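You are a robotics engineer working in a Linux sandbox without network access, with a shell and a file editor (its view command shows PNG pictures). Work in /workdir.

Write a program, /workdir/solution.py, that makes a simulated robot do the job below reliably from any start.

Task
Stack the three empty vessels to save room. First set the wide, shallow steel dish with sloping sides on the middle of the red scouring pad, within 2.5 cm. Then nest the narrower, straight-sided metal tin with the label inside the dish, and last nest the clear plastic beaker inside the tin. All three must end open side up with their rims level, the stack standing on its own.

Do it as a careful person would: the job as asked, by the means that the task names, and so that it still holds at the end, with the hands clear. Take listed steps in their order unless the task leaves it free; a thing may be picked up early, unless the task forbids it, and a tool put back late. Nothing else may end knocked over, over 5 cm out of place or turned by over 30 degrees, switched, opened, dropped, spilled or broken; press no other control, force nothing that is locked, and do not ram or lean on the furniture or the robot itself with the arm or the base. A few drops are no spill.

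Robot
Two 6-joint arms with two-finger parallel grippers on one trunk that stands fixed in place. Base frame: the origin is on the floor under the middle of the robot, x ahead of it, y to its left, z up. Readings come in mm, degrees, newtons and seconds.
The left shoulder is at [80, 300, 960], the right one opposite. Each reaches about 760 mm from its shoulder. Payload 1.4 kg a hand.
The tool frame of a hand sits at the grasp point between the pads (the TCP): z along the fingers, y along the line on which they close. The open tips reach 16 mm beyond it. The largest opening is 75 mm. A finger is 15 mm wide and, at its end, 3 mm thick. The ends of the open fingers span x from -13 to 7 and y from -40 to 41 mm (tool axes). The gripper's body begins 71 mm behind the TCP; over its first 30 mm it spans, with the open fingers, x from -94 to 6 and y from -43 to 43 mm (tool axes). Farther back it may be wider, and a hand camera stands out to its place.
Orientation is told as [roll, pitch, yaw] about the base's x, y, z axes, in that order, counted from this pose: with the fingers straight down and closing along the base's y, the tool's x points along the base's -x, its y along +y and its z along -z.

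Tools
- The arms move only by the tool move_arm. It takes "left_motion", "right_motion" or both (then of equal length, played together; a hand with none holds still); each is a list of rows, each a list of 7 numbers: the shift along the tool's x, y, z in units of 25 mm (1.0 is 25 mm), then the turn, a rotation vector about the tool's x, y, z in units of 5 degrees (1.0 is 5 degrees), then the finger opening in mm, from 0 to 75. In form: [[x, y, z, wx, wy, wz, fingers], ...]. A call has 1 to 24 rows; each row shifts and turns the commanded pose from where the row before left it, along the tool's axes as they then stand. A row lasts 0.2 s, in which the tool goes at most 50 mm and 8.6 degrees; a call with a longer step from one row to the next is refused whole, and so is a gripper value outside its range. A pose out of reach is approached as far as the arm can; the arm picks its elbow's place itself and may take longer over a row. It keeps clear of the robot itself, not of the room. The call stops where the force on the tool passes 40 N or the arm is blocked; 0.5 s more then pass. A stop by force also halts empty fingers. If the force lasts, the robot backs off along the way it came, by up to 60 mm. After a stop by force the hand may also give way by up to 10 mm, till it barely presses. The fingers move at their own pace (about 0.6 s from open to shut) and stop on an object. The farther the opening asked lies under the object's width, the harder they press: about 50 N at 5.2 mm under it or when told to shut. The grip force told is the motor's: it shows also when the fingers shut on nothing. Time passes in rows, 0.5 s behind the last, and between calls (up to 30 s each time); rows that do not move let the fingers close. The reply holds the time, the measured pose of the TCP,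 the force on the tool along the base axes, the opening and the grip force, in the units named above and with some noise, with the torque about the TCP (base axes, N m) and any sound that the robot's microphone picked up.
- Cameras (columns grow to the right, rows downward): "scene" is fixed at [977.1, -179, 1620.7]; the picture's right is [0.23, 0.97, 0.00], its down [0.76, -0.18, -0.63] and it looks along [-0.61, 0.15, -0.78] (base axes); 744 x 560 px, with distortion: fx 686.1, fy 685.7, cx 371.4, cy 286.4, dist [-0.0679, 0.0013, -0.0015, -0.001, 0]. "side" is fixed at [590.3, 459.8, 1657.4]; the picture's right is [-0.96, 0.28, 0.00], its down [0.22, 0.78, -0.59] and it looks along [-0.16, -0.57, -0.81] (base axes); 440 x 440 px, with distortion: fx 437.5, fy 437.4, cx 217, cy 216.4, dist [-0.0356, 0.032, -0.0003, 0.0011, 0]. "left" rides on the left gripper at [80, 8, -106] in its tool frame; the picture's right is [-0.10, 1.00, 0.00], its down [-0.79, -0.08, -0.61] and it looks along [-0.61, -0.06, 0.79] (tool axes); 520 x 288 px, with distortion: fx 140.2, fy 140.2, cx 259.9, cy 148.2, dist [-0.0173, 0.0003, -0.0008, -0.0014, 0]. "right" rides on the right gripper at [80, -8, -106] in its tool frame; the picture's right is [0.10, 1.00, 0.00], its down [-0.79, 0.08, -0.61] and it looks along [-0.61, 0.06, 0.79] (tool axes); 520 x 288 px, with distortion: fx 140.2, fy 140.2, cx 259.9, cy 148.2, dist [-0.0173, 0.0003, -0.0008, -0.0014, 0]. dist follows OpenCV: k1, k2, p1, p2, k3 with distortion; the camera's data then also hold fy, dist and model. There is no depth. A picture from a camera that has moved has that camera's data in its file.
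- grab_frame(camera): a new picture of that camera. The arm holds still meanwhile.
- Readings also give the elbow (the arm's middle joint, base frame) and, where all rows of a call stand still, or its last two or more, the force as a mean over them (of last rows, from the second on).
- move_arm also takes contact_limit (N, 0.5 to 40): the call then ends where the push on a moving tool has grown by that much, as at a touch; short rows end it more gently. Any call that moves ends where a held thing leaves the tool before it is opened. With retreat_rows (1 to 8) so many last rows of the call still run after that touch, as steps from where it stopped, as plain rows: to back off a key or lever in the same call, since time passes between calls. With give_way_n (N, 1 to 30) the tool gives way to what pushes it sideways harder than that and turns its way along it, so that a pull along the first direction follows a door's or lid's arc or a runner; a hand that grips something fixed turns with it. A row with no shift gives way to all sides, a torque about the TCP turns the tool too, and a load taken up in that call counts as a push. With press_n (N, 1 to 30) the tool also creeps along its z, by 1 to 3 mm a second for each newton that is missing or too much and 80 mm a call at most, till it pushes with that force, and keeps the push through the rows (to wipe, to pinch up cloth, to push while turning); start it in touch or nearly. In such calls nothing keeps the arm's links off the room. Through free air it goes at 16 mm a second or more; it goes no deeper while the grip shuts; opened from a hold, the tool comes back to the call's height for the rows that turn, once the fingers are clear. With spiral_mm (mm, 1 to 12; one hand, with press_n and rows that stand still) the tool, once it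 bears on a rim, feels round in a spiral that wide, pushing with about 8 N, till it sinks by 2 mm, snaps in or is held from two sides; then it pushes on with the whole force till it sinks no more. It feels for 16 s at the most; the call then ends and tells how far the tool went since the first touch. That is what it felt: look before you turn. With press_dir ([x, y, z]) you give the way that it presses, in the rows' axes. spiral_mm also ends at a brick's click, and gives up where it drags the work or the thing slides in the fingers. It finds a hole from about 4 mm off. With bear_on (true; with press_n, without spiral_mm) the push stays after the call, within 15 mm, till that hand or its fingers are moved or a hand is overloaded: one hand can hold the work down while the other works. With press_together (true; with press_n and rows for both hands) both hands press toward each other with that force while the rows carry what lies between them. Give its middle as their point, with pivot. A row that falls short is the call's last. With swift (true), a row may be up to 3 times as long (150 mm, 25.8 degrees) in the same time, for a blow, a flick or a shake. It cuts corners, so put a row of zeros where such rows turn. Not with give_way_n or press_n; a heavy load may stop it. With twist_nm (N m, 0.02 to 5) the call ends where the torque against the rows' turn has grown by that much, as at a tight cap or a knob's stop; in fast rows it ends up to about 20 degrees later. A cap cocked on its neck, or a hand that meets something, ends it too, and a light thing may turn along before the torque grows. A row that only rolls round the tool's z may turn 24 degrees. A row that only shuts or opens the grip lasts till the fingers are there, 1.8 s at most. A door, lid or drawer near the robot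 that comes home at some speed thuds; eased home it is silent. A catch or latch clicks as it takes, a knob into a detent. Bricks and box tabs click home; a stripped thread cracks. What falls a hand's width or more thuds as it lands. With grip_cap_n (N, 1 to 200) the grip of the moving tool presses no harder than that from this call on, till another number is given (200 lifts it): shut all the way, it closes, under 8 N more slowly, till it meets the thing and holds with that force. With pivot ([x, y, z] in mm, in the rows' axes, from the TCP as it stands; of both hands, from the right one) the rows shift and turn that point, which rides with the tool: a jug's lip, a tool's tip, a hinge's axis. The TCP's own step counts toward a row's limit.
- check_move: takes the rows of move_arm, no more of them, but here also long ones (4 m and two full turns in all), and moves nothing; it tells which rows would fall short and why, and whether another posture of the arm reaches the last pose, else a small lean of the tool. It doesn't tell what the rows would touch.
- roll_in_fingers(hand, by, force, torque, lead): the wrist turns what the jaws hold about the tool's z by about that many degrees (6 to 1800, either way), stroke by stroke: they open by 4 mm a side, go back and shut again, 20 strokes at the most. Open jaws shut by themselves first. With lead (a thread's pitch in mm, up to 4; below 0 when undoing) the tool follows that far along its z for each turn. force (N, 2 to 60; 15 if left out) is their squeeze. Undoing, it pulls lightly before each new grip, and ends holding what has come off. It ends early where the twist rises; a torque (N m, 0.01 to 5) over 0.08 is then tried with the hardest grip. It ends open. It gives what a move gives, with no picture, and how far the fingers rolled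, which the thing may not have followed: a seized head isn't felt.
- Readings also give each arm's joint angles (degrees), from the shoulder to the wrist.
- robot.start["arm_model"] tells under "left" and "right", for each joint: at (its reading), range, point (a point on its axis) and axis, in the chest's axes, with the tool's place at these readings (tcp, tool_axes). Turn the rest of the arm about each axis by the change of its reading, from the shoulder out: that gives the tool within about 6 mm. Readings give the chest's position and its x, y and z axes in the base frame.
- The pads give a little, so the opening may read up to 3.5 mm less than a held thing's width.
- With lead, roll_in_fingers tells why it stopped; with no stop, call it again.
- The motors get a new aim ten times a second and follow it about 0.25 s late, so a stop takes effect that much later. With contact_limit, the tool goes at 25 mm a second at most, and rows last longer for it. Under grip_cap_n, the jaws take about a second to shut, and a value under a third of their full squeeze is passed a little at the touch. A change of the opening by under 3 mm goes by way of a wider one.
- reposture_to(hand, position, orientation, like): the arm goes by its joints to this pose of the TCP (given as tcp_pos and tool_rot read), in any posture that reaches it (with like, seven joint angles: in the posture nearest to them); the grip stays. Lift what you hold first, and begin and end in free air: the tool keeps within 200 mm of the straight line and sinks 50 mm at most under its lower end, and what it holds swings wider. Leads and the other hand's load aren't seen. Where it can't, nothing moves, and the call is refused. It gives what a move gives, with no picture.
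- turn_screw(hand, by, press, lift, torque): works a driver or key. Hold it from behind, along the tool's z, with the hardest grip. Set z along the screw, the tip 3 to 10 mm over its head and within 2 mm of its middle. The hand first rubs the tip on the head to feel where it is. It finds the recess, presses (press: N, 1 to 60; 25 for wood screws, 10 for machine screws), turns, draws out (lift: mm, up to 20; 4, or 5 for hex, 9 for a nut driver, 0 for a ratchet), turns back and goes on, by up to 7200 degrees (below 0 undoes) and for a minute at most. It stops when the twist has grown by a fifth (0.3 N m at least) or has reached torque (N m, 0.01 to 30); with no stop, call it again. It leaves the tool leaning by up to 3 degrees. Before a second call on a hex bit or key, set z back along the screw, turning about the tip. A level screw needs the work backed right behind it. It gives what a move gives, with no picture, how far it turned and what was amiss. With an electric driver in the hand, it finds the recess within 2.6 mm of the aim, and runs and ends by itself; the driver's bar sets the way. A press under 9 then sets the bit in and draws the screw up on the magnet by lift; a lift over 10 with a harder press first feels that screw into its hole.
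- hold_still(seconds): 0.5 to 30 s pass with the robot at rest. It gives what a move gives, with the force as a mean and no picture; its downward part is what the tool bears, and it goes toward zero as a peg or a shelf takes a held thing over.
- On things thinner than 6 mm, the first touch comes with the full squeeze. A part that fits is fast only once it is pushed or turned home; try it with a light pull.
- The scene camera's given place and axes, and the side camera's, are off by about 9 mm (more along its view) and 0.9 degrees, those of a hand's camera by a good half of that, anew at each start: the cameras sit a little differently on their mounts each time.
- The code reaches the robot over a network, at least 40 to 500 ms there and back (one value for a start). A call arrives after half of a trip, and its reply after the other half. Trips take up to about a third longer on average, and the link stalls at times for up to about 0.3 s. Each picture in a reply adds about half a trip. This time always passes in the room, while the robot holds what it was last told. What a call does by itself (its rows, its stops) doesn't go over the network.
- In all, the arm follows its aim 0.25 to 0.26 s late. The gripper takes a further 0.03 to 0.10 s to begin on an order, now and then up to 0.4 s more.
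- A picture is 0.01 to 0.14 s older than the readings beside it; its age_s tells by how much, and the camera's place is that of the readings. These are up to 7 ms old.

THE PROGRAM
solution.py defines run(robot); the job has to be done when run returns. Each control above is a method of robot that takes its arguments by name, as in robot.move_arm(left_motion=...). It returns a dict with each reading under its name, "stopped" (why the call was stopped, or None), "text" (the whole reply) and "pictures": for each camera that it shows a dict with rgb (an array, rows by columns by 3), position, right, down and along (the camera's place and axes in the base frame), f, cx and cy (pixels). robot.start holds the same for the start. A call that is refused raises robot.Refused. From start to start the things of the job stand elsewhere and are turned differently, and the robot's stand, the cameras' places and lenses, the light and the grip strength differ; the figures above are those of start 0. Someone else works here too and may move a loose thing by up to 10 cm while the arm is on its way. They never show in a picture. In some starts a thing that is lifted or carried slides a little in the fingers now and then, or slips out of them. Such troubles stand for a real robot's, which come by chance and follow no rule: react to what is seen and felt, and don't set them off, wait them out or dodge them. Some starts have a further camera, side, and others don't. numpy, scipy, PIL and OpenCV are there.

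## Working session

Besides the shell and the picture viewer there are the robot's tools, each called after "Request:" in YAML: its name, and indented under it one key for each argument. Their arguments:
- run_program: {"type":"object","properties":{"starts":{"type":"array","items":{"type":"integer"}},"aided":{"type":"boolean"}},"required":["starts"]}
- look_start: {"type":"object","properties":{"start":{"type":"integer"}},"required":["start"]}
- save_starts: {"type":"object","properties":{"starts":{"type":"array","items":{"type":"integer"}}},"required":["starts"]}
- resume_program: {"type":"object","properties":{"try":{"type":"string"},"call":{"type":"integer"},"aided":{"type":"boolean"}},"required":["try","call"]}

Start 0 reads:
time_s: 0.0
left_tcp_pos: [395.8, 302.6, 885.0]
left_tool_rot: [0.3, 0.1, -0.1]
left_contact_force: [0.4, -0.1, 0.2]
left_wrist_torque: [0.0, 0.01, -0.03]
left_gripper_width: 75.0
left_gripper_force: 0.0
left_joint angles: [-0.2, 26.6, 0.0, 93.4, 60.1, 90.3, -0.3]
left_elbow: [197.9, 301.1, 1195.8]
right_tcp_pos: [399.1, -302.8, 884.5]
right_tool_rot: [-0.3, -0.5, 0.0]
right_contact_force: [-0.5, 0.0, 0.5]
right_wrist_torque: [0.01, -0.01, 0.0]
right_gripper_width: 75.0
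right_gripper_force: 0.0
right_joint angles: [-0.3, 26.7, 0.0, 93.3, 59.5, 90.3, -0.3]
right_elbow: [198.8, -301.0, 1196.1]
chest position: [-0.1, -0.0, 960.1]
chest axes: [[1.0, 0.0, 0.0], [0.0, 1.0, 0.0], [0.0, 0.0, 1.0]]
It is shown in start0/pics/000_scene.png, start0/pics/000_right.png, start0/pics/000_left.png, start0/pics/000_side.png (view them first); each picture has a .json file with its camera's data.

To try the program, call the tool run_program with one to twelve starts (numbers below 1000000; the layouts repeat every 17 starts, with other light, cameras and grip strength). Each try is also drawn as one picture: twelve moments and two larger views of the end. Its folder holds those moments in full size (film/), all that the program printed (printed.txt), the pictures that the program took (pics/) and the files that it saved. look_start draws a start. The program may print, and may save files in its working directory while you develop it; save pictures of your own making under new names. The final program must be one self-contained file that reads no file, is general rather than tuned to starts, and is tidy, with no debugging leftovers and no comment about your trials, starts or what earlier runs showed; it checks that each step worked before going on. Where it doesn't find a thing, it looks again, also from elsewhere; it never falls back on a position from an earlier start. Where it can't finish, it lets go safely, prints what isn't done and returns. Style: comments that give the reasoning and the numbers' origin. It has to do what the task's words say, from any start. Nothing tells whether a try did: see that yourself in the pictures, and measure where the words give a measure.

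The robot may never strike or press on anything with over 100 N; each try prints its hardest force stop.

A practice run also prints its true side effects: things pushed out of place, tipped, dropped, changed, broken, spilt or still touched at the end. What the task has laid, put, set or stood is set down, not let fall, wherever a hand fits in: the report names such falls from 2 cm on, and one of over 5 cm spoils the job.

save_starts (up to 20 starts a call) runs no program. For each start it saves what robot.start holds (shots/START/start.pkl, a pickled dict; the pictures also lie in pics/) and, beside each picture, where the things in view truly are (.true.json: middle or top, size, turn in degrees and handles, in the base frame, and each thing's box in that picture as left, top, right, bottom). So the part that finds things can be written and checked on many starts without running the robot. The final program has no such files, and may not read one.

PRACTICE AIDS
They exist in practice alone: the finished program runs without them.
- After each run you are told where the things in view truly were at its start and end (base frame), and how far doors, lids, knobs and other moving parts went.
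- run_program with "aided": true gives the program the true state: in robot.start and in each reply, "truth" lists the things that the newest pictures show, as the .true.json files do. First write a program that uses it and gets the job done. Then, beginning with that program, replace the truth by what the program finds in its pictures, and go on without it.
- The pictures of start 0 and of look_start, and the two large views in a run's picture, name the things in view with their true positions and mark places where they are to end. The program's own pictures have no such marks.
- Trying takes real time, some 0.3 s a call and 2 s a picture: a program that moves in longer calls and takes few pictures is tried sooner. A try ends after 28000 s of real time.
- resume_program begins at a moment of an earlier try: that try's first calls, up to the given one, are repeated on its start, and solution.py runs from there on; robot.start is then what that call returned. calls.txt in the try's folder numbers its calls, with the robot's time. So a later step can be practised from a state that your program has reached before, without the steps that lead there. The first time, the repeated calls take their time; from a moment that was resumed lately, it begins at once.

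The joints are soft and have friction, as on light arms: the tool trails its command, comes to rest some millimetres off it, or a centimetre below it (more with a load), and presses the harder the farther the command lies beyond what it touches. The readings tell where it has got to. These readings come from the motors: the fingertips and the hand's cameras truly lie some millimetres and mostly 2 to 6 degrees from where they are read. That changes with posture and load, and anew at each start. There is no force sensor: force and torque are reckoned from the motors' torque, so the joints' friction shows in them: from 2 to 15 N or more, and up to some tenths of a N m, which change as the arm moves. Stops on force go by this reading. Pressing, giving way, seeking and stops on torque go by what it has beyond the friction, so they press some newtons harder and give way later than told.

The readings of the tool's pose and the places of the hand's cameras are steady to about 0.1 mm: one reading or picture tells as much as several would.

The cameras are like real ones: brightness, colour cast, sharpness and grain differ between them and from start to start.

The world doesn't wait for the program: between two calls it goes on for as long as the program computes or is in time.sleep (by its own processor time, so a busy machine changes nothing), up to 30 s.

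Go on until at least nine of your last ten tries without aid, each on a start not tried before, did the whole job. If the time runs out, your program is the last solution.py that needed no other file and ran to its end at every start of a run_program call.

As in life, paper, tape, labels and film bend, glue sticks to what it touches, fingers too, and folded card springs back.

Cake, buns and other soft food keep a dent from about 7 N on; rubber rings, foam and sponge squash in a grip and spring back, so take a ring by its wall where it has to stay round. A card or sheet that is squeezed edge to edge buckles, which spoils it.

```bash
cd /workdir; ls -laR . | head -60; cat start0/pics/*.json; python3 -c "import cv2, scipy, numpy; print(cv2.__version__, scipy.__version__, numpy.__version__)"; nproc; free -g
```

```text
.:
total 16
drwxr-xr-x  4 agent agent 4096 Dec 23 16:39 .
drwxr-xr-x 22 root  root  4096 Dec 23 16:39 ..
drwxr-xr-x  2 agent agent 4096 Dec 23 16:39 pics
drwxr-xr-x  3 agent agent 4096 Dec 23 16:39 start0

./pics:
total 8
drwxr-xr-x 2 agent agent 4096 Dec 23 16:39 .
drwxr-xr-x 4 agent agent 4096 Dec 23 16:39 ..

./start0:
total 12
drwxr-xr-x 3 agent agent 4096 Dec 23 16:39 .
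drwxr-xr-x 4 agent agent 4096 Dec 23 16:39 ..
drwxr-xr-x 2 agent agent 4096 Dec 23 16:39 pics

./start0/pics:
total 1228
drwxr-xr-x 2 agent agent   4096 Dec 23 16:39 .
drwxr-xr-x 3 agent agent   4096 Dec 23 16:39 ..
-rw-r--r-- 1 agent agent    275 Jan  1  1970 000_left.json
-rw-r--r-- 1 agent agent 232759 Jan  1  1970 000_left.png
-rw-r--r-- 1 agent agent    276 Jan  1  1970 000_right.json
-rw-r--r-- 1 agent agent 194383 Jan  1  1970 000_right.png
-rw-r--r-- 1 agent agent    271 Jan  1  1970 000_scene.json
-rw-r--r-- 1 agent agent 513018 Jan  1  1970 000_scene.png
-rw-r--r-- 1 agent agent    272 Jan  1  1970 000_side.json
-rw-r--r-- 1 agent agent 286575 Jan  1  1970 000_side.png
{"position": [317.5, 309.6, 991.4], "right": [0.0986, 0.9951, 0.006], "down": [0.7875, -0.0817, 0.6108], "along": [0.6083, -0.0555, -0.7917], "f": 140.2, "cx": 259.9, "cy": 148.2, "fy": 140.2, "dist": [-0.0173, 0.0003, -0.0008, -0.0014, 0], "model": "radial", "age_s": 0.023}{"position": [317.3, -311.5, 990.0], "right": [-0.0971, 0.9952, -0.0066], "down": [0.7806, 0.0803, 0.6198], "along": [0.6174, 0.055, -0.7847], "f": 140.2, "cx": 259.9, "cy": 148.2, "fy": 140.2, "dist": [-0.0173, 0.0003, -0.0008, -0.0014, 0], "model": "radial", "age_s": 0.049}{"position": [977.1, -179.0, 1620.7], "right": [0.2348, 0.972, 0.0], "down": [0.758, -0.1831, -0.626], "along": [-0.6085, 0.147, -0.7799], "f": 686.1, "cx": 371.4, "cy": 286.4, "fy": 685.7, "dist": [-0.0679, 0.0013, -0.0015, -0.001, 0], "model": "radial", "age_s": 0.034}{"position": [590.3, 459.8, 1657.4], "right": [-0.9608, 0.2771, 0.0], "down": [0.2238, 0.7757, -0.59], "along": [-0.1635, -0.5669, -0.8074], "f": 437.5, "cx": 217.0, "cy": 216.4, "fy": 437.4, "dist": [-0.0356, 0.032, -0.0003, 0.0011, 0], "model": "radial", "age_s": 0.047}4.12.0 1.16.1 2.3.5
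2
               total        used        free      shared  buff/cache   available
Mem:               3           0           3           0           0           3
Swap:              0           0           0
```

View /workdir/start0/pics/000_scene.png

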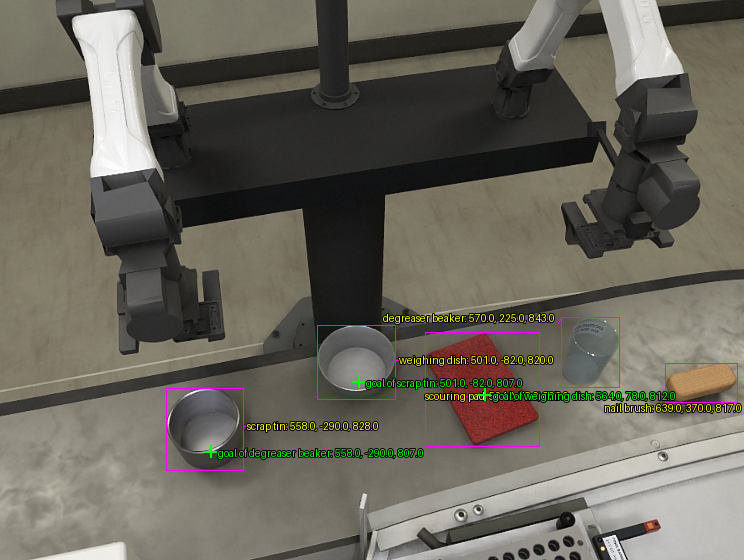

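View /workdir/start0/pics/000_right.png

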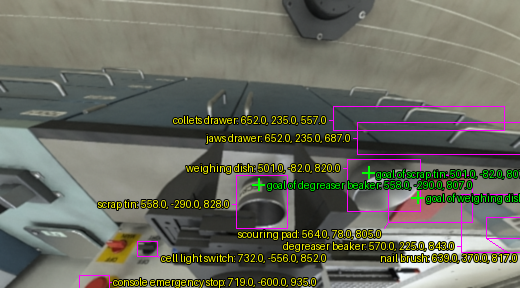

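View /workdir/start0/pics/000_left.png

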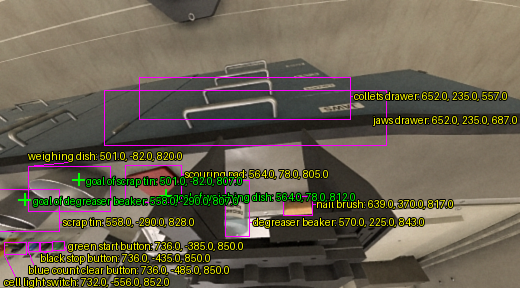

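View /workdir/start0/pics/000_side.png

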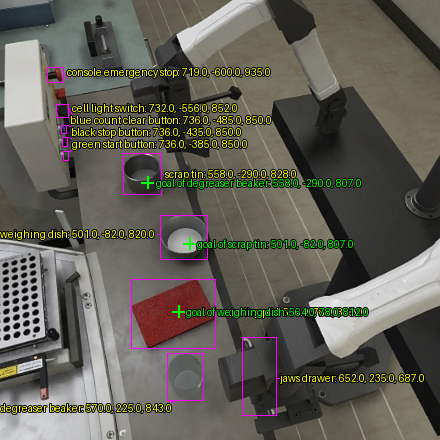

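Request:
save_starts:
  starts: [0,1,2,3,4,5,6,7,8,9,10,11,12,13,14,15,16]

```text
shots/0: start.pkl, pics/000_scene.true.json, pics/000_right.true.json, pics/000_left.true.json, pics/000_side.true.json
shots/1: start.pkl, pics/000_scene.true.json, pics/000_right.true.json, pics/000_left.true.json, pics/000_side.true.json
shots/2: start.pkl, pics/000_scene.true.json, pics/000_right.true.json, pics/000_left.true.json, pics/000_side.true.json
shots/3: start.pkl, pics/000_scene.true.json, pics/000_right.true.json, pics/000_left.true.json, pics/000_side.true.json
shots/4: start.pkl, pics/000_scene.true.json, pics/000_right.true.json, pics/000_left.true.json, pics/000_side.true.json
shots/5: start.pkl, pics/000_scene.true.json, pics/000_right.true.json, pics/000_left.true.json, pics/000_side.true.json
shots/6: start.pkl, pics/000_scene.true.json, pics/000_right.true.json, pics/000_left.true.json, pics/000_side.true.json
shots/7: start.pkl, pics/000_scene.true.json, pics/000_right.true.json, pics/000_left.true.json, pics/000_side.true.json
shots/8: start.pkl, pics/000_scene.true.json, pics/000_right.true.json, pics/000_left.true.json, pics/000_side.true.json
shots/9: start.pkl, pics/000_scene.true.json, pics/000_right.true.json, pics/000_left.true.json, pics/000_side.true.json
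shots/10: start.pkl, pics/000_scene.true.json, pics/000_right.true.json, pics/000_left.true.json, pics/000_side.true.json
shots/11: start.pkl, pics/000_scene.true.json, pics/000_right.true.json, pics/000_left.true.json, pics/000_side.true.json
shots/12: start.pkl, pics/000_scene.true.json, pics/000_right.true.json, pics/000_left.true.json, pics/000_side.true.json
shots/13: start.pkl, pics/000_scene.true.json, pics/000_right.true.json, pics/000_left.true.json, pics/000_side.true.json
shots/14: start.pkl, pics/000_scene.true.json, pics/000_right.true.json, pics/000_left.true.json, pics/000_side.true.json
shots/15: start.pkl, pics/000_scene.true.json, pics/000_right.true.json, pics/000_left.true.json, pics/000_side.true.json
shots/16: start.pkl, pics/000_scene.true.json, pics/000_right.true.json, pics/000_left.true.json, pics/000_side.true.json
```

```bash
cd /workdir; ls shots/0 shots/0/pics; cat shots/0/pics/000_scene.true.json; echo; cat shots/0/pics/000_side.true.json; python3 -c "
import pickle,numpy as np
d=pickle.load(open('shots/0/start.pkl','rb'))
for k,v in d.items():
    if k=='pictures':
        for c,p in v.items(): print(c,{a:(b if a!='rgb' else b.shape) for a,b in p.items()})
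    else: print(k,v)
"
```

```text
shots/0:
pics
start.pkl

shots/0/pics:
000_left.json
000_left.png
000_left.true.json
000_right.json
000_right.png
000_right.true.json
000_scene.json
000_scene.png
000_scene.true.json
000_side.json
000_side.png
000_side.true.json
{"time_s": 0.0, "things": [{"name": "weighing dish", "centre": [501.0, -82.0, 820.0], "size": [104.0, 101.0, 41.0], "yaw": 2.0, "tilt": 0, "foot_top_z": [800.0, 841.0], "box": [317, 325, 395, 399]}, {"name": "scouring pad", "centre": [564.0, 78.0, 805.0], "size": [150.0, 100.0, 9.0], "yaw": -170.0, "tilt": 0, "foot_top_z": [800.0, 809.0], "box": [425, 332, 539, 446]}, {"name": "scrap tin", "centre": [558.0, -290.0, 828.0], "size": [90.0, 88.0, 55.0], "yaw": -41.0, "tilt": 0, "foot_top_z": [800.0, 855.0], "box": [166, 388, 243, 470]}, {"name": "degreaser beaker", "centre": [570.0, 225.0, 843.0], "size": [62.0, 60.0, 85.0], "yaw": -91.0, "tilt": 0, "foot_top_z": [800.0, 885.0], "box": [561, 317, 619, 387]}, {"name": "nail brush", "centre": [639.0, 370.0, 817.0], "size": [95.0, 36.0, 34.0], "yaw": -90.0, "tilt": 0, "foot_top_z": [800.0, 834.0], "box": [665, 363, 737, 402]}, {"name": "jaws drawer", "centre": [652.0, 235.0, 687.0], "handles": [[418.0, 235.0, 719.0]], "moves": "slides", "axis": [-1.0, 0.0, 0.0], "now": 0.0, "shut_open": [0.0, 420.0]}, {"name": "green start button", "centre": [736.0, -385.0, 850.0], "handles": [[730.0, -385.0, 850.0]], "moves": "slides", "axis": [1.0, 0.0, 0.0], "now": -0.0, "shut_open": [0.0, 4.0]}, {"name": "black stop button", "centre": [736.0, -435.0, 850.0], "handles": [[730.0, -435.0, 850.0]], "moves": "slides", "axis": [1.0, 0.0, 0.0], "now": -0.0, "shut_open": [0.0, 4.0]}, {"name": "blue count clear button", "centre": [736.0, -485.0, 850.0], "handles": [[730.0, -485.0, 850.0]],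 "moves": "slides", "axis": [1.0, 0.0, 0.0], "now": -0.0, "shut_open": [0.0, 4.0]}, {"name": "cell light switch", "centre": [732.0, -556.0, 852.0], "handles": [[725.0, -555.0, 852.0]], "moves": "turns", "axis": [1.0, 0.0, 0.0], "pivot": [744.0, -555.0, 852.0], "now": 90.0, "shut_open": [0.0, 90.0]}, {"name": "collets drawer", "centre": [652.0, 235.0, 557.0], "handles": [[418.0, 235.0, 589.0]], "moves": "slides", "axis": [-1.0, 0.0, 0.0], "now": 0.0, "shut_open": [0.0, 420.0]}, {"name": "console emergency stop", "centre": [719.0, -600.0, 935.0], "handles": [[714.0, -600.0, 935.0]], "moves": "slides", "axis": [1.0, 0.0, 0.0], "now": 0.0, "shut_open": [0.0, 8.0]}]}
{"time_s": 0.0, "things": [{"name": "weighing dish", "centre": [501.0, -82.0, 820.0], "size": [104.0, 101.0, 41.0], "yaw": 2.0, "tilt": 0, "foot_top_z": [800.0, 841.0], "box": [160, 215, 207, 259]}, {"name": "scouring pad", "centre": [564.0, 78.0, 805.0], "size": [150.0, 100.0, 9.0], "yaw": -170.0, "tilt": 0, "foot_top_z": [800.0, 809.0], "box": [131, 279, 215, 348]}, {"name": "scrap tin", "centre": [558.0, -290.0, 828.0], "size": [90.0, 88.0, 55.0], "yaw": -41.0, "tilt": 0, "foot_top_z": [800.0, 855.0], "box": [123, 153, 161, 194]}, {"name": "degreaser beaker", "centre": [570.0, 225.0, 843.0], "size": [62.0, 60.0, 85.0], "yaw": -91.0, "tilt": 0, "foot_top_z": [800.0, 885.0], "box": [167, 353, 203, 400]}, {"name": "nail brush", "centre": [639.0, 370.0, 817.0], "size": [95.0, 36.0, 34.0], "yaw": -90.0, "tilt": 0, "foot_top_z": [800.0, 834.0]}, {"name": "jaws drawer", "centre": [652.0, 235.0, 687.0], "handles": [[418.0, 235.0, 719.0]], "moves": "slides", "axis": [-1.0, 0.0, 0.0], "now": 0.0, "shut_open": [0.0, 420.0], "box": [242, 337, 276, 415]}, {"name": "green start button", "centre": [736.0, -385.0, 850.0], "handles":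 [[730.0, -385.0, 850.0]], "moves": "slides", "axis": [1.0, 0.0, 0.0], "now": -0.0, "shut_open": [0.0, 4.0], "box": [63, 151, 68, 160]}, {"name": "black stop button", "centre": [736.0, -435.0, 850.0], "handles": [[730.0, -435.0, 850.0]], "moves": "slides", "axis": [1.0, 0.0, 0.0], "now": -0.0, "shut_open": [0.0, 4.0], "box": [62, 137, 67, 146]}, {"name": "blue count clear button", "centre": [736.0, -485.0, 850.0], "handles": [[730.0, -485.0, 850.0]], "moves": "slides", "axis": [1.0, 0.0, 0.0], "now": -0.0, "shut_open": [0.0, 4.0], "box": [61, 125, 66, 133]}, {"name": "cell light switch", "centre": [732.0, -556.0, 852.0], "handles": [[725.0, -555.0, 852.0]], "moves": "turns", "axis": [1.0, 0.0, 0.0], "pivot": [744.0, -555.0, 852.0], "now": 90.0, "shut_open": [0.0, 90.0], "box": [56, 104, 68, 117]}, {"name": "collets drawer", "centre": [652.0, 235.0, 557.0], "handles": [[418.0, 235.0, 589.0]], "moves": "slides", "axis": [-1.0, 0.0, 0.0], "now": 0.0, "shut_open": [0.0, 420.0]}, {"name": "console emergency stop", "centre": [719.0, -600.0, 935.0], "handles": [[714.0, -600.0, 935.0]], "moves": "slides", "axis": [1.0, 0.0, 0.0], "now": 0.0, "shut_open": [0.0, 8.0], "box": [47, 67, 63, 82]}]}stopped None
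text time_s: 0.0
left_tcp_pos: [395.8, 302.6, 885.0]
left_tool_rot: [0.3, 0.1, -0.1]
left_contact_force: [0.4, -0.1, 0.2]
left_wrist_torque: [0.0, 0.01, -0.03]
left_gripper_width: 75.0
left_gripper_force: 0.0
left_joint angles: [-0.2, 26.6, 0.0, 93.4, 60.1, 90.3, -0.3]
left_elbow: [197.9, 301.1, 1195.8]
right_tcp_pos: [399.1, -302.8, 884.5]
right_tool_rot: [-0.3, -0.5, 0.0]
right_contact_force: [-0.5, 0.0, 0.5]
right_wrist_torque: [0.01, -0.01, 0.0]
right_gripper_width: 75.0
right_gripper_force: 0.0
right_joint angles: [-0.3, 26.7, 0.0, 93.3, 59.5, 90.3, -0.3]
right_elbow: [198.8, -301.0, 1196.1]
chest position: [-0.1, -0.0, 960.1]
chest axes: [[1.0, 0.0, 0.0], [0.0, 1.0, 0.0], [0.0, 0.0, 1.0]]
time_s 0.0
left_tcp_pos [395.8, 302.6, 885.0]
left_tool_rot [0.3, 0.1, -0.1]
left_contact_force [0.4, -0.1, 0.2]
left_wrist_torque [0.0, 0.01, -0.03]
left_gripper_width 75.0
left_gripper_force 0.0
left_joint angles [-0.2, 26.6, 0.0, 93.4, 60.1, 90.3, -0.3]
left_elbow [197.9, 301.1, 1195.8]
right_tcp_pos [399.1, -302.8, 884.5]
right_tool_rot [-0.3, -0.5, 0.0]
right_contact_force [-0.5, 0.0, 0.5]
right_wrist_torque [0.01, -0.01, 0.0]
right_gripper_width 75.0
right_gripper_force 0.0
right_joint angles [-0.3, 26.7, 0.0, 93.3, 59.5, 90.3, -0.3]
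right_elbow [198.8, -301.0, 1196.1]
chest position [-0.1, -0.0, 960.1]
chest axes [[1.0, 0.0, 0.0], [0.0, 1.0, 0.0], [0.0, 0.0, 1.0]]
scene {'position': array([ 977.1, -179. , 1620.7]), 'right': array([0.2348, 0.972 , 0.    ]), 'down': array([ 0.758 , -0.1831, -0.626 ]), 'along': array([-0.6085,  0.147 , -0.7799]), 'f': 686.1, 'cx': 371.4, 'cy': 286.4, 'fy': 685.7, 'dist': array([-0.0679,  0.0013, -0.0015, -0.001 ,  0.    ]), 'model': 'radial', 'age_s': 0.034, 'rgb': (560, 744, 3)}
right {'position': array([ 317.3, -311.5,  990. ]), 'right': array([-0.0971,  0.9952, -0.0066]), 'down': array([0.7806, 0.0803, 0.6198]), 'along': array([ 0.6174,  0.055 , -0.7847]), 'f': 140.2, 'cx': 259.9, 'cy': 148.2, 'fy': 140.2, 'dist': array([-0.0173,  0.0003, -0.0008, -0.0014,  0.    ]), 'model': 'radial', 'age_s': 0.049, 'rgb': (288, 520, 3)}
left {'position': array([317.5, 309.6, 991.4]), 'right': array([0.0986, 0.9951, 0.006 ]), 'down': array([ 0.7875, -0.0817,  0.6108]), 'along': array([ 0.6083, -0.0555, -0.7917]), 'f': 140.2, 'cx': 259.9, 'cy': 148.2, 'fy': 140.2, 'dist': array([-0.0173,  0.0003, -0.0008, -0.0014,  0.    ]), 'model': 'radial', 'age_s': 0.023, 'rgb': (288, 520, 3)}
side {'position': array([ 590.3,  459.8, 1657.4]), 'right': array([-0.9608,  0.2771,  0.    ]), 'down': array([ 0.2238,  0.7757, -0.59  ]), 'along': array([-0.1635, -0.5669, -0.8074]), 'f': 437.5, 'cx': 217.0, 'cy': 216.4, 'fy': 437.4, 'dist': array([-0.0356,  0.032 , -0.0003,  0.0011,  0.    ]), 'model': 'radial', 'age_s': 0.047, 'rgb': (440, 440, 3)}
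arm_model {'left': {'at': [-0.22, 26.63, 0.0, 93.45, 60.05, 90.35, -0.3], 'range': [[-148.0, 173.0], [-88.0, 118.0], [0.0, 0.0], [2.0, 175.0], [-88.0, 88.0], [2.0, 178.0], [-118.0, 118.0]], 'point': [[60.0, 300.0, -40.9], [80.0, 300.1, 0.0], [80.0, 300.1, 0.0], [198.3, 300.5, 236.0], [440.4, 301.5, 165.2], [479.7, 301.6, 91.1], [440.2, 301.7, 55.9]], 'axis': [[0.0, 0.0, -1.0], [-0.0039, 1.0, 0.0], [0.0, 0.0, 0.0], [-0.0039, 1.0, 0.0], [-0.0039, 1.0, 0.0], [1.0, 0.0039, -0.0021], [0.0021, -0.006, 1.0]], 'slides': [False, False, False, False, False, False, False], 'tcp': [395.9, 302.6, -75.0], 'tool_axes': [[-1.0, 0.0013, 0.0021], [0.0013, 1.0, 0.006], [-0.0021, 0.006, -1.0]]}, 'right': {'at': [-0.27, 26.73, 0.0, 93.26, 59.46, 90.33, -0.25], 'range': [[-148.0, 173.0], [-88.0, 118.0], [0.0, 0.0], [2.0, 175.0], [-88.0, 88.0], [2.0, 178.0], [-118.0, 118.0]], 'point': [[60.0, -300.0, -40.9], [80.0, -300.1, 0.0], [80.0, -300.1, 0.0], [198.8, -300.6, 235.8], [440.9, -301.7, 165.2], [481.1, -302.0, 91.6], [442.0, -302.0, 56.0]], 'axis': [[0.0, 0.0, 1.0], [0.0046, 1.0, 0.0], [0.0, 0.0, 0.0], [0.0046, 1.0, 0.0], [0.0046, 1.0, 0.0], [-0.9999, 0.0046, -0.0095], [0.0094, -0.0058, -0.9999]], 'slides': [False, False, False, False, False, False, False], 'tcp': [399.2, -302.7, -75.5], 'tool_axes': [[-1.0, 0.0002, -0.0094], [0.0003, 1.0, -0.0058], [0.0094, -0.0058, -0.9999]]}}
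```

```bash
cd /workdir; cat > summ.py <<'E'
import pickle,json,glob,sys,os,numpy as np
for s in sorted(int(x) for x in os.listdir('shots')):
    d=pickle.load(open(f'shots/{s}/start.pkl','rb'))
    t=json.load(open(f'shots/{s}/pics/000_scene.true.json'))
    print('==',s,list(d['pictures']), d['left_tcp_pos'],d['right_tcp_pos'],d['chest position'], 'cam',d['pictures']['scene']['position'],d['pictures']['scene']['along'],d['pictures']['scene']['f'],d['pictures']['scene']['rgb'].shape,d['pictures']['left']['rgb'].shape,d['pictures']['left']['f'])
    for th in t['things']:
        if 'size' in th: print('   ',th['name'],th['centre'],th['size'],th['yaw'],th['foot_top_z'], th.get('box'))
E
python3 summ.py
python3 -c "
import pickle,numpy as np,cv2
for k,grp in enumerate([range(0,6),range(6,12),range(12,17)]):
    ims=[]
    for s in grp:
        d=pickle.load(open(f'shots/{s}/start.pkl','rb'))
        im=cv2.resize(d['pictures']['scene']['rgb'],(744,560))[:,:,::-1].copy()
        cv2.putText(im,str(s),(10,30),0,1,(0,255,255),2);ims.append(im)
    while len(ims)<6: ims.append(ims[0]*0)
    cv2.imwrite(f'pics/m{k}.png',np.vstack([np.hstack(ims[:3]),np.hstack(ims[3:])]))
"
```

```text
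== 0 ['scene', 'right', 'left', 'side'] [395.8, 302.6, 885.0] [399.1, -302.8, 884.5] [-0.1, -0.0, 960.1] cam [ 977.1 -179.  1620.7] [-0.6085  0.147  -0.7799] 686.1 (560, 744, 3) (288, 520, 3) 140.2
    weighing dish [501.0, -82.0, 820.0] [104.0, 101.0, 41.0] 2.0 [800.0, 841.0] [317, 325, 395, 399]
    scouring pad [564.0, 78.0, 805.0] [150.0, 100.0, 9.0] -170.0 [800.0, 809.0] [425, 332, 539, 446]
    scrap tin [558.0, -290.0, 828.0] [90.0, 88.0, 55.0] -41.0 [800.0, 855.0] [166, 388, 243, 470]
    degreaser beaker [570.0, 225.0, 843.0] [62.0, 60.0, 85.0] -91.0 [800.0, 885.0] [561, 317, 619, 387]
    nail brush [639.0, 370.0, 817.0] [95.0, 36.0, 34.0] -90.0 [800.0, 834.0] [665, 363, 737, 402]
== 1 ['scene', 'right', 'left', 'side'] [398.7, 302.7, 885.5] [397.3, -299.0, 884.5] [0.1, 0.2, 960.0] cam [1107.9  157.6 1641.6] [-0.5751 -0.3817 -0.7236] 709.7 (560, 744, 3) (288, 520, 3) 140.2
    weighing dish [543.0, -193.0, 820.0] [104.0, 101.0, 41.0] 171.0 [800.0, 841.0] [359, 309, 430, 376]
    scouring pad [682.0, -31.0, 805.0] [150.0, 100.0, 9.0] 149.0 [800.0, 809.0] [375, 423, 510, 529]
    scrap tin [655.0, -461.0, 828.0] [90.0, 88.0, 55.0] -10.0 [800.0, 855.0] [175, 280, 238, 347]
    degreaser beaker [537.0, 63.0, 843.0] [62.0, 60.0, 85.0] 148.0 [800.0, 885.0] [533, 374, 589, 446]
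    nail brush [625.0, 228.0, 817.0] [95.0, 36.0, 34.0] -90.0 [800.0, 834.0] [610, 502, 694, 567]
== 2 ['scene', 'right', 'left', 'side'] [398.7, 299.7, 885.8] [397.3, -300.6, 882.4] [-0.0, -0.1, 960.1] cam [ 865.7  561.1 1525.8] [-0.4255 -0.6128 -0.6659] 618.0 (560, 744, 3) (288, 520, 3) 140.2
    weighing dish [522.0, -25.0, 820.0] [104.0, 101.0, 41.0] -122.0 [800.0, 841.0] [301, 309, 367, 370]
    scouring pad [505.0, 179.0, 805.0] [150.0, 100.0, 9.0] 82.0 [800.0, 809.0] [369, 380, 481, 485]
    scrap tin [649.0, -228.0, 828.0] [90.0, 88.0, 55.0] 80.0 [800.0, 855.0] [176, 269, 234, 327]
    degreaser beaker [556.0, 330.0, 843.0] [62.0, 60.0, 85.0] -178.0 [800.0, 885.0] [444, 473, 501, 552]
    nail brush [575.0, 440.0, 817.0] [95.0, 36.0, 34.0] -90.0 [800.0, 834.0] [484, 564, 521, 580]
== 3 ['scene', 'right', 'left', 'side'] [396.9, 299.3, 885.5] [397.6, -302.5, 884.5] [-0.1, -0.0, 960.1] cam [1250.3  412.9 1777.8] [-0.6149 -0.4216 -0.6664] 709.7 (560, 744, 3) (288, 520, 3) 140.2
    weighing dish [529.0, -94.0, 820.0] [104.0, 101.0, 41.0] -177.0 [800.0, 841.0] [338, 323, 395, 376]
    scouring pad [616.0, 60.0, 805.0] [150.0, 100.0, 9.0] 12.0 [800.0, 809.0] [368, 386, 454, 474]
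    scrap tin [584.0, -332.0, 828.0] [90.0, 88.0, 55.0] -6.0 [800.0, 855.0] [222, 287, 271, 340]
    degreaser beaker [546.0, 177.0, 843.0] [62.0, 60.0, 85.0] -29.0 [800.0, 885.0] [477, 387, 520, 447]
    nail brush [575.0, 338.0, 817.0] [95.0, 36.0, 34.0] -90.0 [800.0, 834.0] [548, 462, 612, 510]
== 4 ['scene', 'right', 'left', 'side'] [397.5, 302.0, 885.1] [395.1, -302.5, 884.6] [-0.0, 0.0, 959.7] cam [ 529.  -623.9 1723.6] [ 0.0211  0.4354 -0.9   ] 688.1 (560, 744, 3) (288, 520, 3) 140.2
    weighing dish [667.0, -269.0, 820.0] [104.0, 101.0, 41.0] -26.0 [800.0, 841.0] [429, 296, 503, 368]
    scouring pad [584.0, -75.0, 805.0] [150.0, 100.0, 9.0] -22.0 [800.0, 809.0] [341, 187, 451, 266]
    scrap tin [675.0, -446.0, 828.0] [90.0, 88.0, 55.0] -98.0 [800.0, 855.0] [451, 419, 524, 495]
    degreaser beaker [559.0, 90.0, 843.0] [62.0, 60.0, 85.0] -178.0 [800.0, 885.0] [355, 94, 395, 156]
    nail brush [625.0, 183.0, 817.0] [95.0, 36.0, 34.0] -90.0 [800.0, 834.0] [399, 65, 423, 114]
== 5 ['scene', 'right', 'left', 'side'] [394.1, 299.6, 888.3] [397.6, -303.4, 884.4] [-0.1, -0.1, 959.9] cam [1030.8  678.9 1428.9] [-0.5357 -0.6215 -0.5716] 557.5 (560, 744, 3) (288, 520, 3) 140.2
    weighing dish [602.0, -21.0, 820.0] [104.0, 101.0, 41.0] -80.0 [800.0, 841.0] [276, 287, 334, 336]
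    scouring pad [589.0, 195.0, 805.0] [150.0, 100.0, 9.0] 96.0 [800.0, 809.0] [338, 342, 448, 421]
    scrap tin [553.0, -205.0, 828.0] [90.0, 88.0, 55.0] -150.0 [800.0, 855.0] [250, 237, 296, 282]
    degreaser beaker [710.0, 464.0, 843.0] [62.0, 60.0, 85.0] 142.0 [800.0, 885.0] [445, 481, 503, 569]
    nail brush [625.0, 490.0, 817.0] [95.0, 36.0, 34.0] -90.0 [800.0, 834.0] [495, 474, 572, 545]
== 6 ['scene', 'right', 'left', 'side'] [397.3, 298.7, 885.1] [397.2, -301.1, 884.5] [-0.0, 0.1, 959.9] cam [-167.5 -527.9 1966. ] [ 0.5096  0.2883 -0.8107] 709.7 (560, 744, 3) (288, 520, 3) 140.2
    weighing dish [648.0, -365.0, 820.0] [104.0, 101.0, 41.0] 55.0 [800.0, 841.0] [476, 278, 529, 328]
    scouring pad [632.0, -132.0, 805.0] [150.0, 100.0, 9.0] 108.0 [800.0, 809.0] [353, 243, 413, 286]
    scrap tin [500.0, -505.0, 828.0] [90.0, 88.0, 55.0] 164.0 [800.0, 855.0] [513, 363, 567, 421]
    degreaser beaker [501.0, -11.0, 843.0] [62.0, 60.0, 85.0] 111.0 [800.0, 885.0] [291, 252, 323, 301]
    nail brush [575.0, 129.0, 817.0] [95.0, 36.0, 34.0] -90.0 [800.0, 834.0] [251, 217, 294, 248]
== 7 ['scene', 'right', 'left', 'side'] [397.7, 300.3, 885.0] [399.4, -299.3, 884.5] [-0.1, 0.1, 960.0] cam [ 906.2  411.5 1536.6] [-0.4934 -0.5227 -0.6952] 577.4 (560, 744, 3) (288, 520, 3) 140.2
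    weighing dish [574.0, -141.0, 820.0] [104.0, 101.0, 41.0] 45.0 [800.0, 841.0] [262, 304, 325, 361]
    scouring pad [551.0, 84.0, 805.0] [150.0, 100.0, 9.0] 45.0 [800.0, 809.0] [362, 374, 432, 461]
    scrap tin [553.0, -304.0, 828.0] [90.0, 88.0, 55.0] 7.0 [800.0, 855.0] [223, 249, 274, 304]
    degreaser beaker [647.0, 226.0, 843.0] [62.0, 60.0, 85.0] 161.0 [800.0, 885.0] [399, 472, 451, 545]
    nail brush [575.0, 338.0, 817.0] [95.0, 36.0, 34.0] -90.0 [800.0, 834.0] [490, 507, 564, 579]
== 8 ['scene', 'right', 'left', 'side'] [396.1, 302.9, 888.0] [396.9, -303.2, 884.8] [-0.0, -0.1, 959.9] cam [ 705.5  586.7 1937.8] [-0.2214 -0.5213 -0.8241] 709.7 (560, 744, 3) (288, 520, 3) 140.2
    weighing dish [550.0, -80.0, 820.0] [104.0, 101.0, 41.0] 170.0 [800.0, 841.0] [290, 289, 346, 343]
    scouring pad [571.0, 74.0, 805.0] [150.0, 100.0, 9.0] -19.0 [800.0, 809.0] [296, 367, 383, 425]
    scrap tin [440.0, -281.0, 828.0] [90.0, 88.0, 55.0] 74.0 [800.0, 855.0] [312, 202, 357, 244]
    degreaser beaker [551.0, 254.0, 843.0] [62.0, 60.0, 85.0] 18.0 [800.0, 885.0] [370, 448, 410, 501]
    nail brush [570.0, 370.0, 817.0] [95.0, 36.0, 34.0] -90.0 [800.0, 834.0] [387, 521, 429, 579]
== 9 ['scene', 'right', 'left', 'side'] [398.1, 299.8, 885.3] [396.9, -299.8, 884.7] [-0.0, 0.0, 960.0] cam [ 999.3 -784.4 1860. ] [-0.4186  0.4637 -0.7808] 709.7 (560, 744, 3) (288, 520, 3) 140.2
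    weighing dish [518.0, -261.0, 820.0] [104.0, 101.0, 41.0] -10.0 [800.0, 841.0] [335, 316, 395, 373]
    scouring pad [589.0, -101.0, 805.0] [150.0, 100.0, 9.0] 23.0 [800.0, 809.0] [406, 289, 498, 353]
    scrap tin [558.0, -426.0, 828.0] [90.0, 88.0, 55.0] 161.0 [800.0, 855.0] [285, 386, 342, 451]
    degreaser beaker [586.0, 29.0, 843.0] [62.0, 60.0, 85.0] 97.0 [800.0, 885.0] [478, 239, 516, 291]
    nail brush [575.0, 135.0, 817.0] [95.0, 36.0, 34.0] -90.0 [800.0, 834.0] [502, 222, 540, 258]
== 10 ['scene', 'right', 'left', 'side'] [397.3, 297.8, 885.5] [396.3, -300.2, 884.0] [0.1, 0.1, 960.2] cam [1049.  -344.5 1505.8] [-0.5971  0.4624 -0.6555] 709.7 (560, 744, 3) (288, 520, 3) 140.2
    weighing dish [651.0, 79.0, 820.0] [104.0, 101.0, 41.0] -117.0 [800.0, 841.0] [404, 368, 490, 448]
    scouring pad [614.0, 237.0, 805.0] [150.0, 100.0, 9.0] 179.0 [800.0, 809.0] [448, 301, 574, 396]
    scrap tin [580.0, -67.0, 828.0] [90.0, 88.0, 55.0] 104.0 [800.0, 855.0] [275, 385, 353, 473]
    degreaser beaker [636.0, 372.0, 843.0] [62.0, 60.0, 85.0] 68.0 [800.0, 885.0] [565, 256, 619, 327]
    nail brush [575.0, 506.0, 817.0] [95.0, 36.0, 34.0] -90.0 [800.0, 834.0] [584, 229, 634, 270]
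== 11 ['scene', 'right', 'left', 'side'] [396.5, 300.6, 884.8] [397.9, -298.2, 884.4] [0.1, 0.1, 959.9] cam [ 791.7  598.4 1401.5] [-0.4338 -0.7456 -0.5059] 648.7 (560, 744, 3) (288, 520, 3) 140.2
    weighing dish [523.0, -227.0, 820.0] [104.0, 101.0, 41.0] 27.0 [800.0, 841.0] [220, 301, 288, 355]
    scouring pad [513.0, -94.0, 805.0] [150.0, 100.0, 9.0] 179.0 [800.0, 809.0] [237, 347, 359, 420]
    scrap tin [515.0, -380.0, 828.0] [90.0, 88.0, 55.0] -66.0 [800.0, 855.0] [199, 256, 252, 308]
    degreaser beaker [608.0, 36.0, 843.0] [62.0, 60.0, 85.0] 56.0 [800.0, 885.0] [239, 396, 294, 482]
    nail brush [575.0, 205.0, 817.0] [95.0, 36.0, 34.0] -90.0 [800.0, 834.0] [330, 501, 397, 581]
== 12 ['scene', 'right', 'left', 'side'] [396.5, 300.2, 884.9] [396.3, -301.3, 884.6] [-0.1, -0.2, 960.0] cam [1010.6  472.  1525.7] [-0.4546 -0.6586 -0.5997] 700.5 (560, 744, 3) (288, 520, 3) 140.2
    weighing dish [615.0, -294.0, 820.0] [104.0, 101.0, 41.0] -159.0 [800.0, 841.0] [264, 294, 331, 350]
    scouring pad [603.0, -88.0, 805.0] [150.0, 100.0, 9.0] -180.0 [800.0, 809.0] [317, 364, 441, 451]
    scrap tin [705.0, -438.0, 828.0] [90.0, 88.0, 55.0] 177.0 [800.0, 855.0] [177, 265, 235, 323]
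    degreaser beaker [698.0, 92.0, 843.0] [62.0, 60.0, 85.0] -74.0 [800.0, 885.0] [376, 463, 432, 550]
    nail brush [625.0, 215.0, 817.0] [95.0, 36.0, 34.0] -90.0 [800.0, 834.0] [484, 523, 560, 578]
== 13 ['scene', 'right', 'left', 'side'] [398.5, 302.9, 885.5] [397.6, -303.1, 884.5] [0.1, 0.0, 960.0] cam [ 673.6  437.6 1693.1] [-0.1784 -0.6086 -0.7732] 602.4 (560, 744, 3) (288, 520, 3) 140.2
    weighing dish [579.0, -160.0, 820.0] [104.0, 101.0, 41.0] 67.0 [800.0, 841.0] [284, 304, 343, 360]
    scouring pad [618.0, 0.0, 805.0] [150.0, 100.0, 9.0] 158.0 [800.0, 809.0] [264, 392, 364, 456]
    scrap tin [630.0, -419.0, 828.0] [90.0, 88.0, 55.0] 43.0 [800.0, 855.0] [234, 211, 281, 261]
    degreaser beaker [589.0, 131.0, 843.0] [62.0, 60.0, 85.0] -13.0 [800.0, 885.0] [332, 453, 376, 513]
    nail brush [575.0, 269.0, 817.0] [95.0, 36.0, 34.0] -90.0 [800.0, 834.0] [372, 543, 407, 581]
== 14 ['scene', 'right', 'left', 'side'] [399.0, 302.7, 884.7] [398.2, -299.6, 884.3] [0.1, -0.0, 960.0] cam [1027.1  273.  1599.7] [-0.5772 -0.4063 -0.7084] 709.7 (560, 744, 3) (288, 520, 3) 140.2
    weighing dish [632.0, -162.0, 820.0] [104.0, 101.0, 41.0] -43.0 [800.0, 841.0] [243, 361, 323, 438]
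    scouring pad [568.0, 64.0, 805.0] [150.0, 100.0, 9.0] 114.0 [800.0, 809.0] [392, 415, 518, 504]
    scrap tin [633.0, -332.0, 828.0] [90.0, 88.0, 55.0] 40.0 [800.0, 855.0] [156, 306, 225, 379]
    degreaser beaker [479.0, 238.0, 843.0] [62.0, 60.0, 85.0] -59.0 [800.0, 885.0] [590, 416, 656, 495]
    nail brush [575.0, 285.0, 817.0] [95.0, 36.0, 34.0] -90.0 [800.0, 834.0] [580, 514, 669, 577]
== 15 ['scene', 'right', 'left', 'side'] [396.6, 302.4, 885.0] [393.8, -299.6, 884.1] [-0.0, 0.1, 960.0] cam [ 617.4 -448.3 1604. ] [-0.2402  0.4724 -0.848 ] 655.0 (560, 744, 3) (288, 520, 3) 140.2
    weighing dish [648.0, -130.0, 820.0] [104.0, 101.0, 41.0] -84.0 [800.0, 841.0] [474, 392, 561, 477]
    scouring pad [527.0, 88.0, 805.0] [150.0, 100.0, 9.0] -162.0 [800.0, 809.0] [430, 242, 537, 313]
    scrap tin [503.0, -195.0, 828.0] [90.0, 88.0, 55.0] 47.0 [800.0, 855.0] [351, 391, 424, 474]
    degreaser beaker [485.0, 239.0, 843.0] [62.0, 60.0, 85.0] 6.0 [800.0, 885.0] [475, 143, 523, 209]
    nail brush [575.0, 387.0, 817.0] [95.0, 36.0, 34.0] -90.0 [800.0, 834.0] [559, 118, 596, 168]
== 16 ['scene', 'right', 'left', 'side'] [398.9, 300.8, 885.1] [396.2, -300.0, 884.3] [0.1, -0.3, 960.0] cam [ 986.1 -323.7 1579.4] [-0.5077  0.402  -0.762 ] 646.5 (560, 744, 3) (288, 520, 3) 140.2
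    weighing dish [564.0, 63.0, 820.0] [104.0, 101.0, 41.0] 52.0 [800.0, 841.0] [365, 294, 438, 361]
    scouring pad [563.0, 248.0, 805.0] [150.0, 100.0, 9.0] 177.0 [800.0, 809.0] [436, 237, 544, 323]
    scrap tin [672.0, -100.0, 828.0] [90.0, 88.0, 55.0] 55.0 [800.0, 855.0] [320, 402, 393, 485]
    degreaser beaker [568.0, 386.0, 843.0] [62.0, 60.0, 85.0] -31.0 [800.0, 885.0] [532, 192, 579, 254]
    nail brush [625.0, 494.0, 817.0] [95.0, 36.0, 34.0] -90.0 [800.0, 834.0] [595, 204, 644, 245]
```

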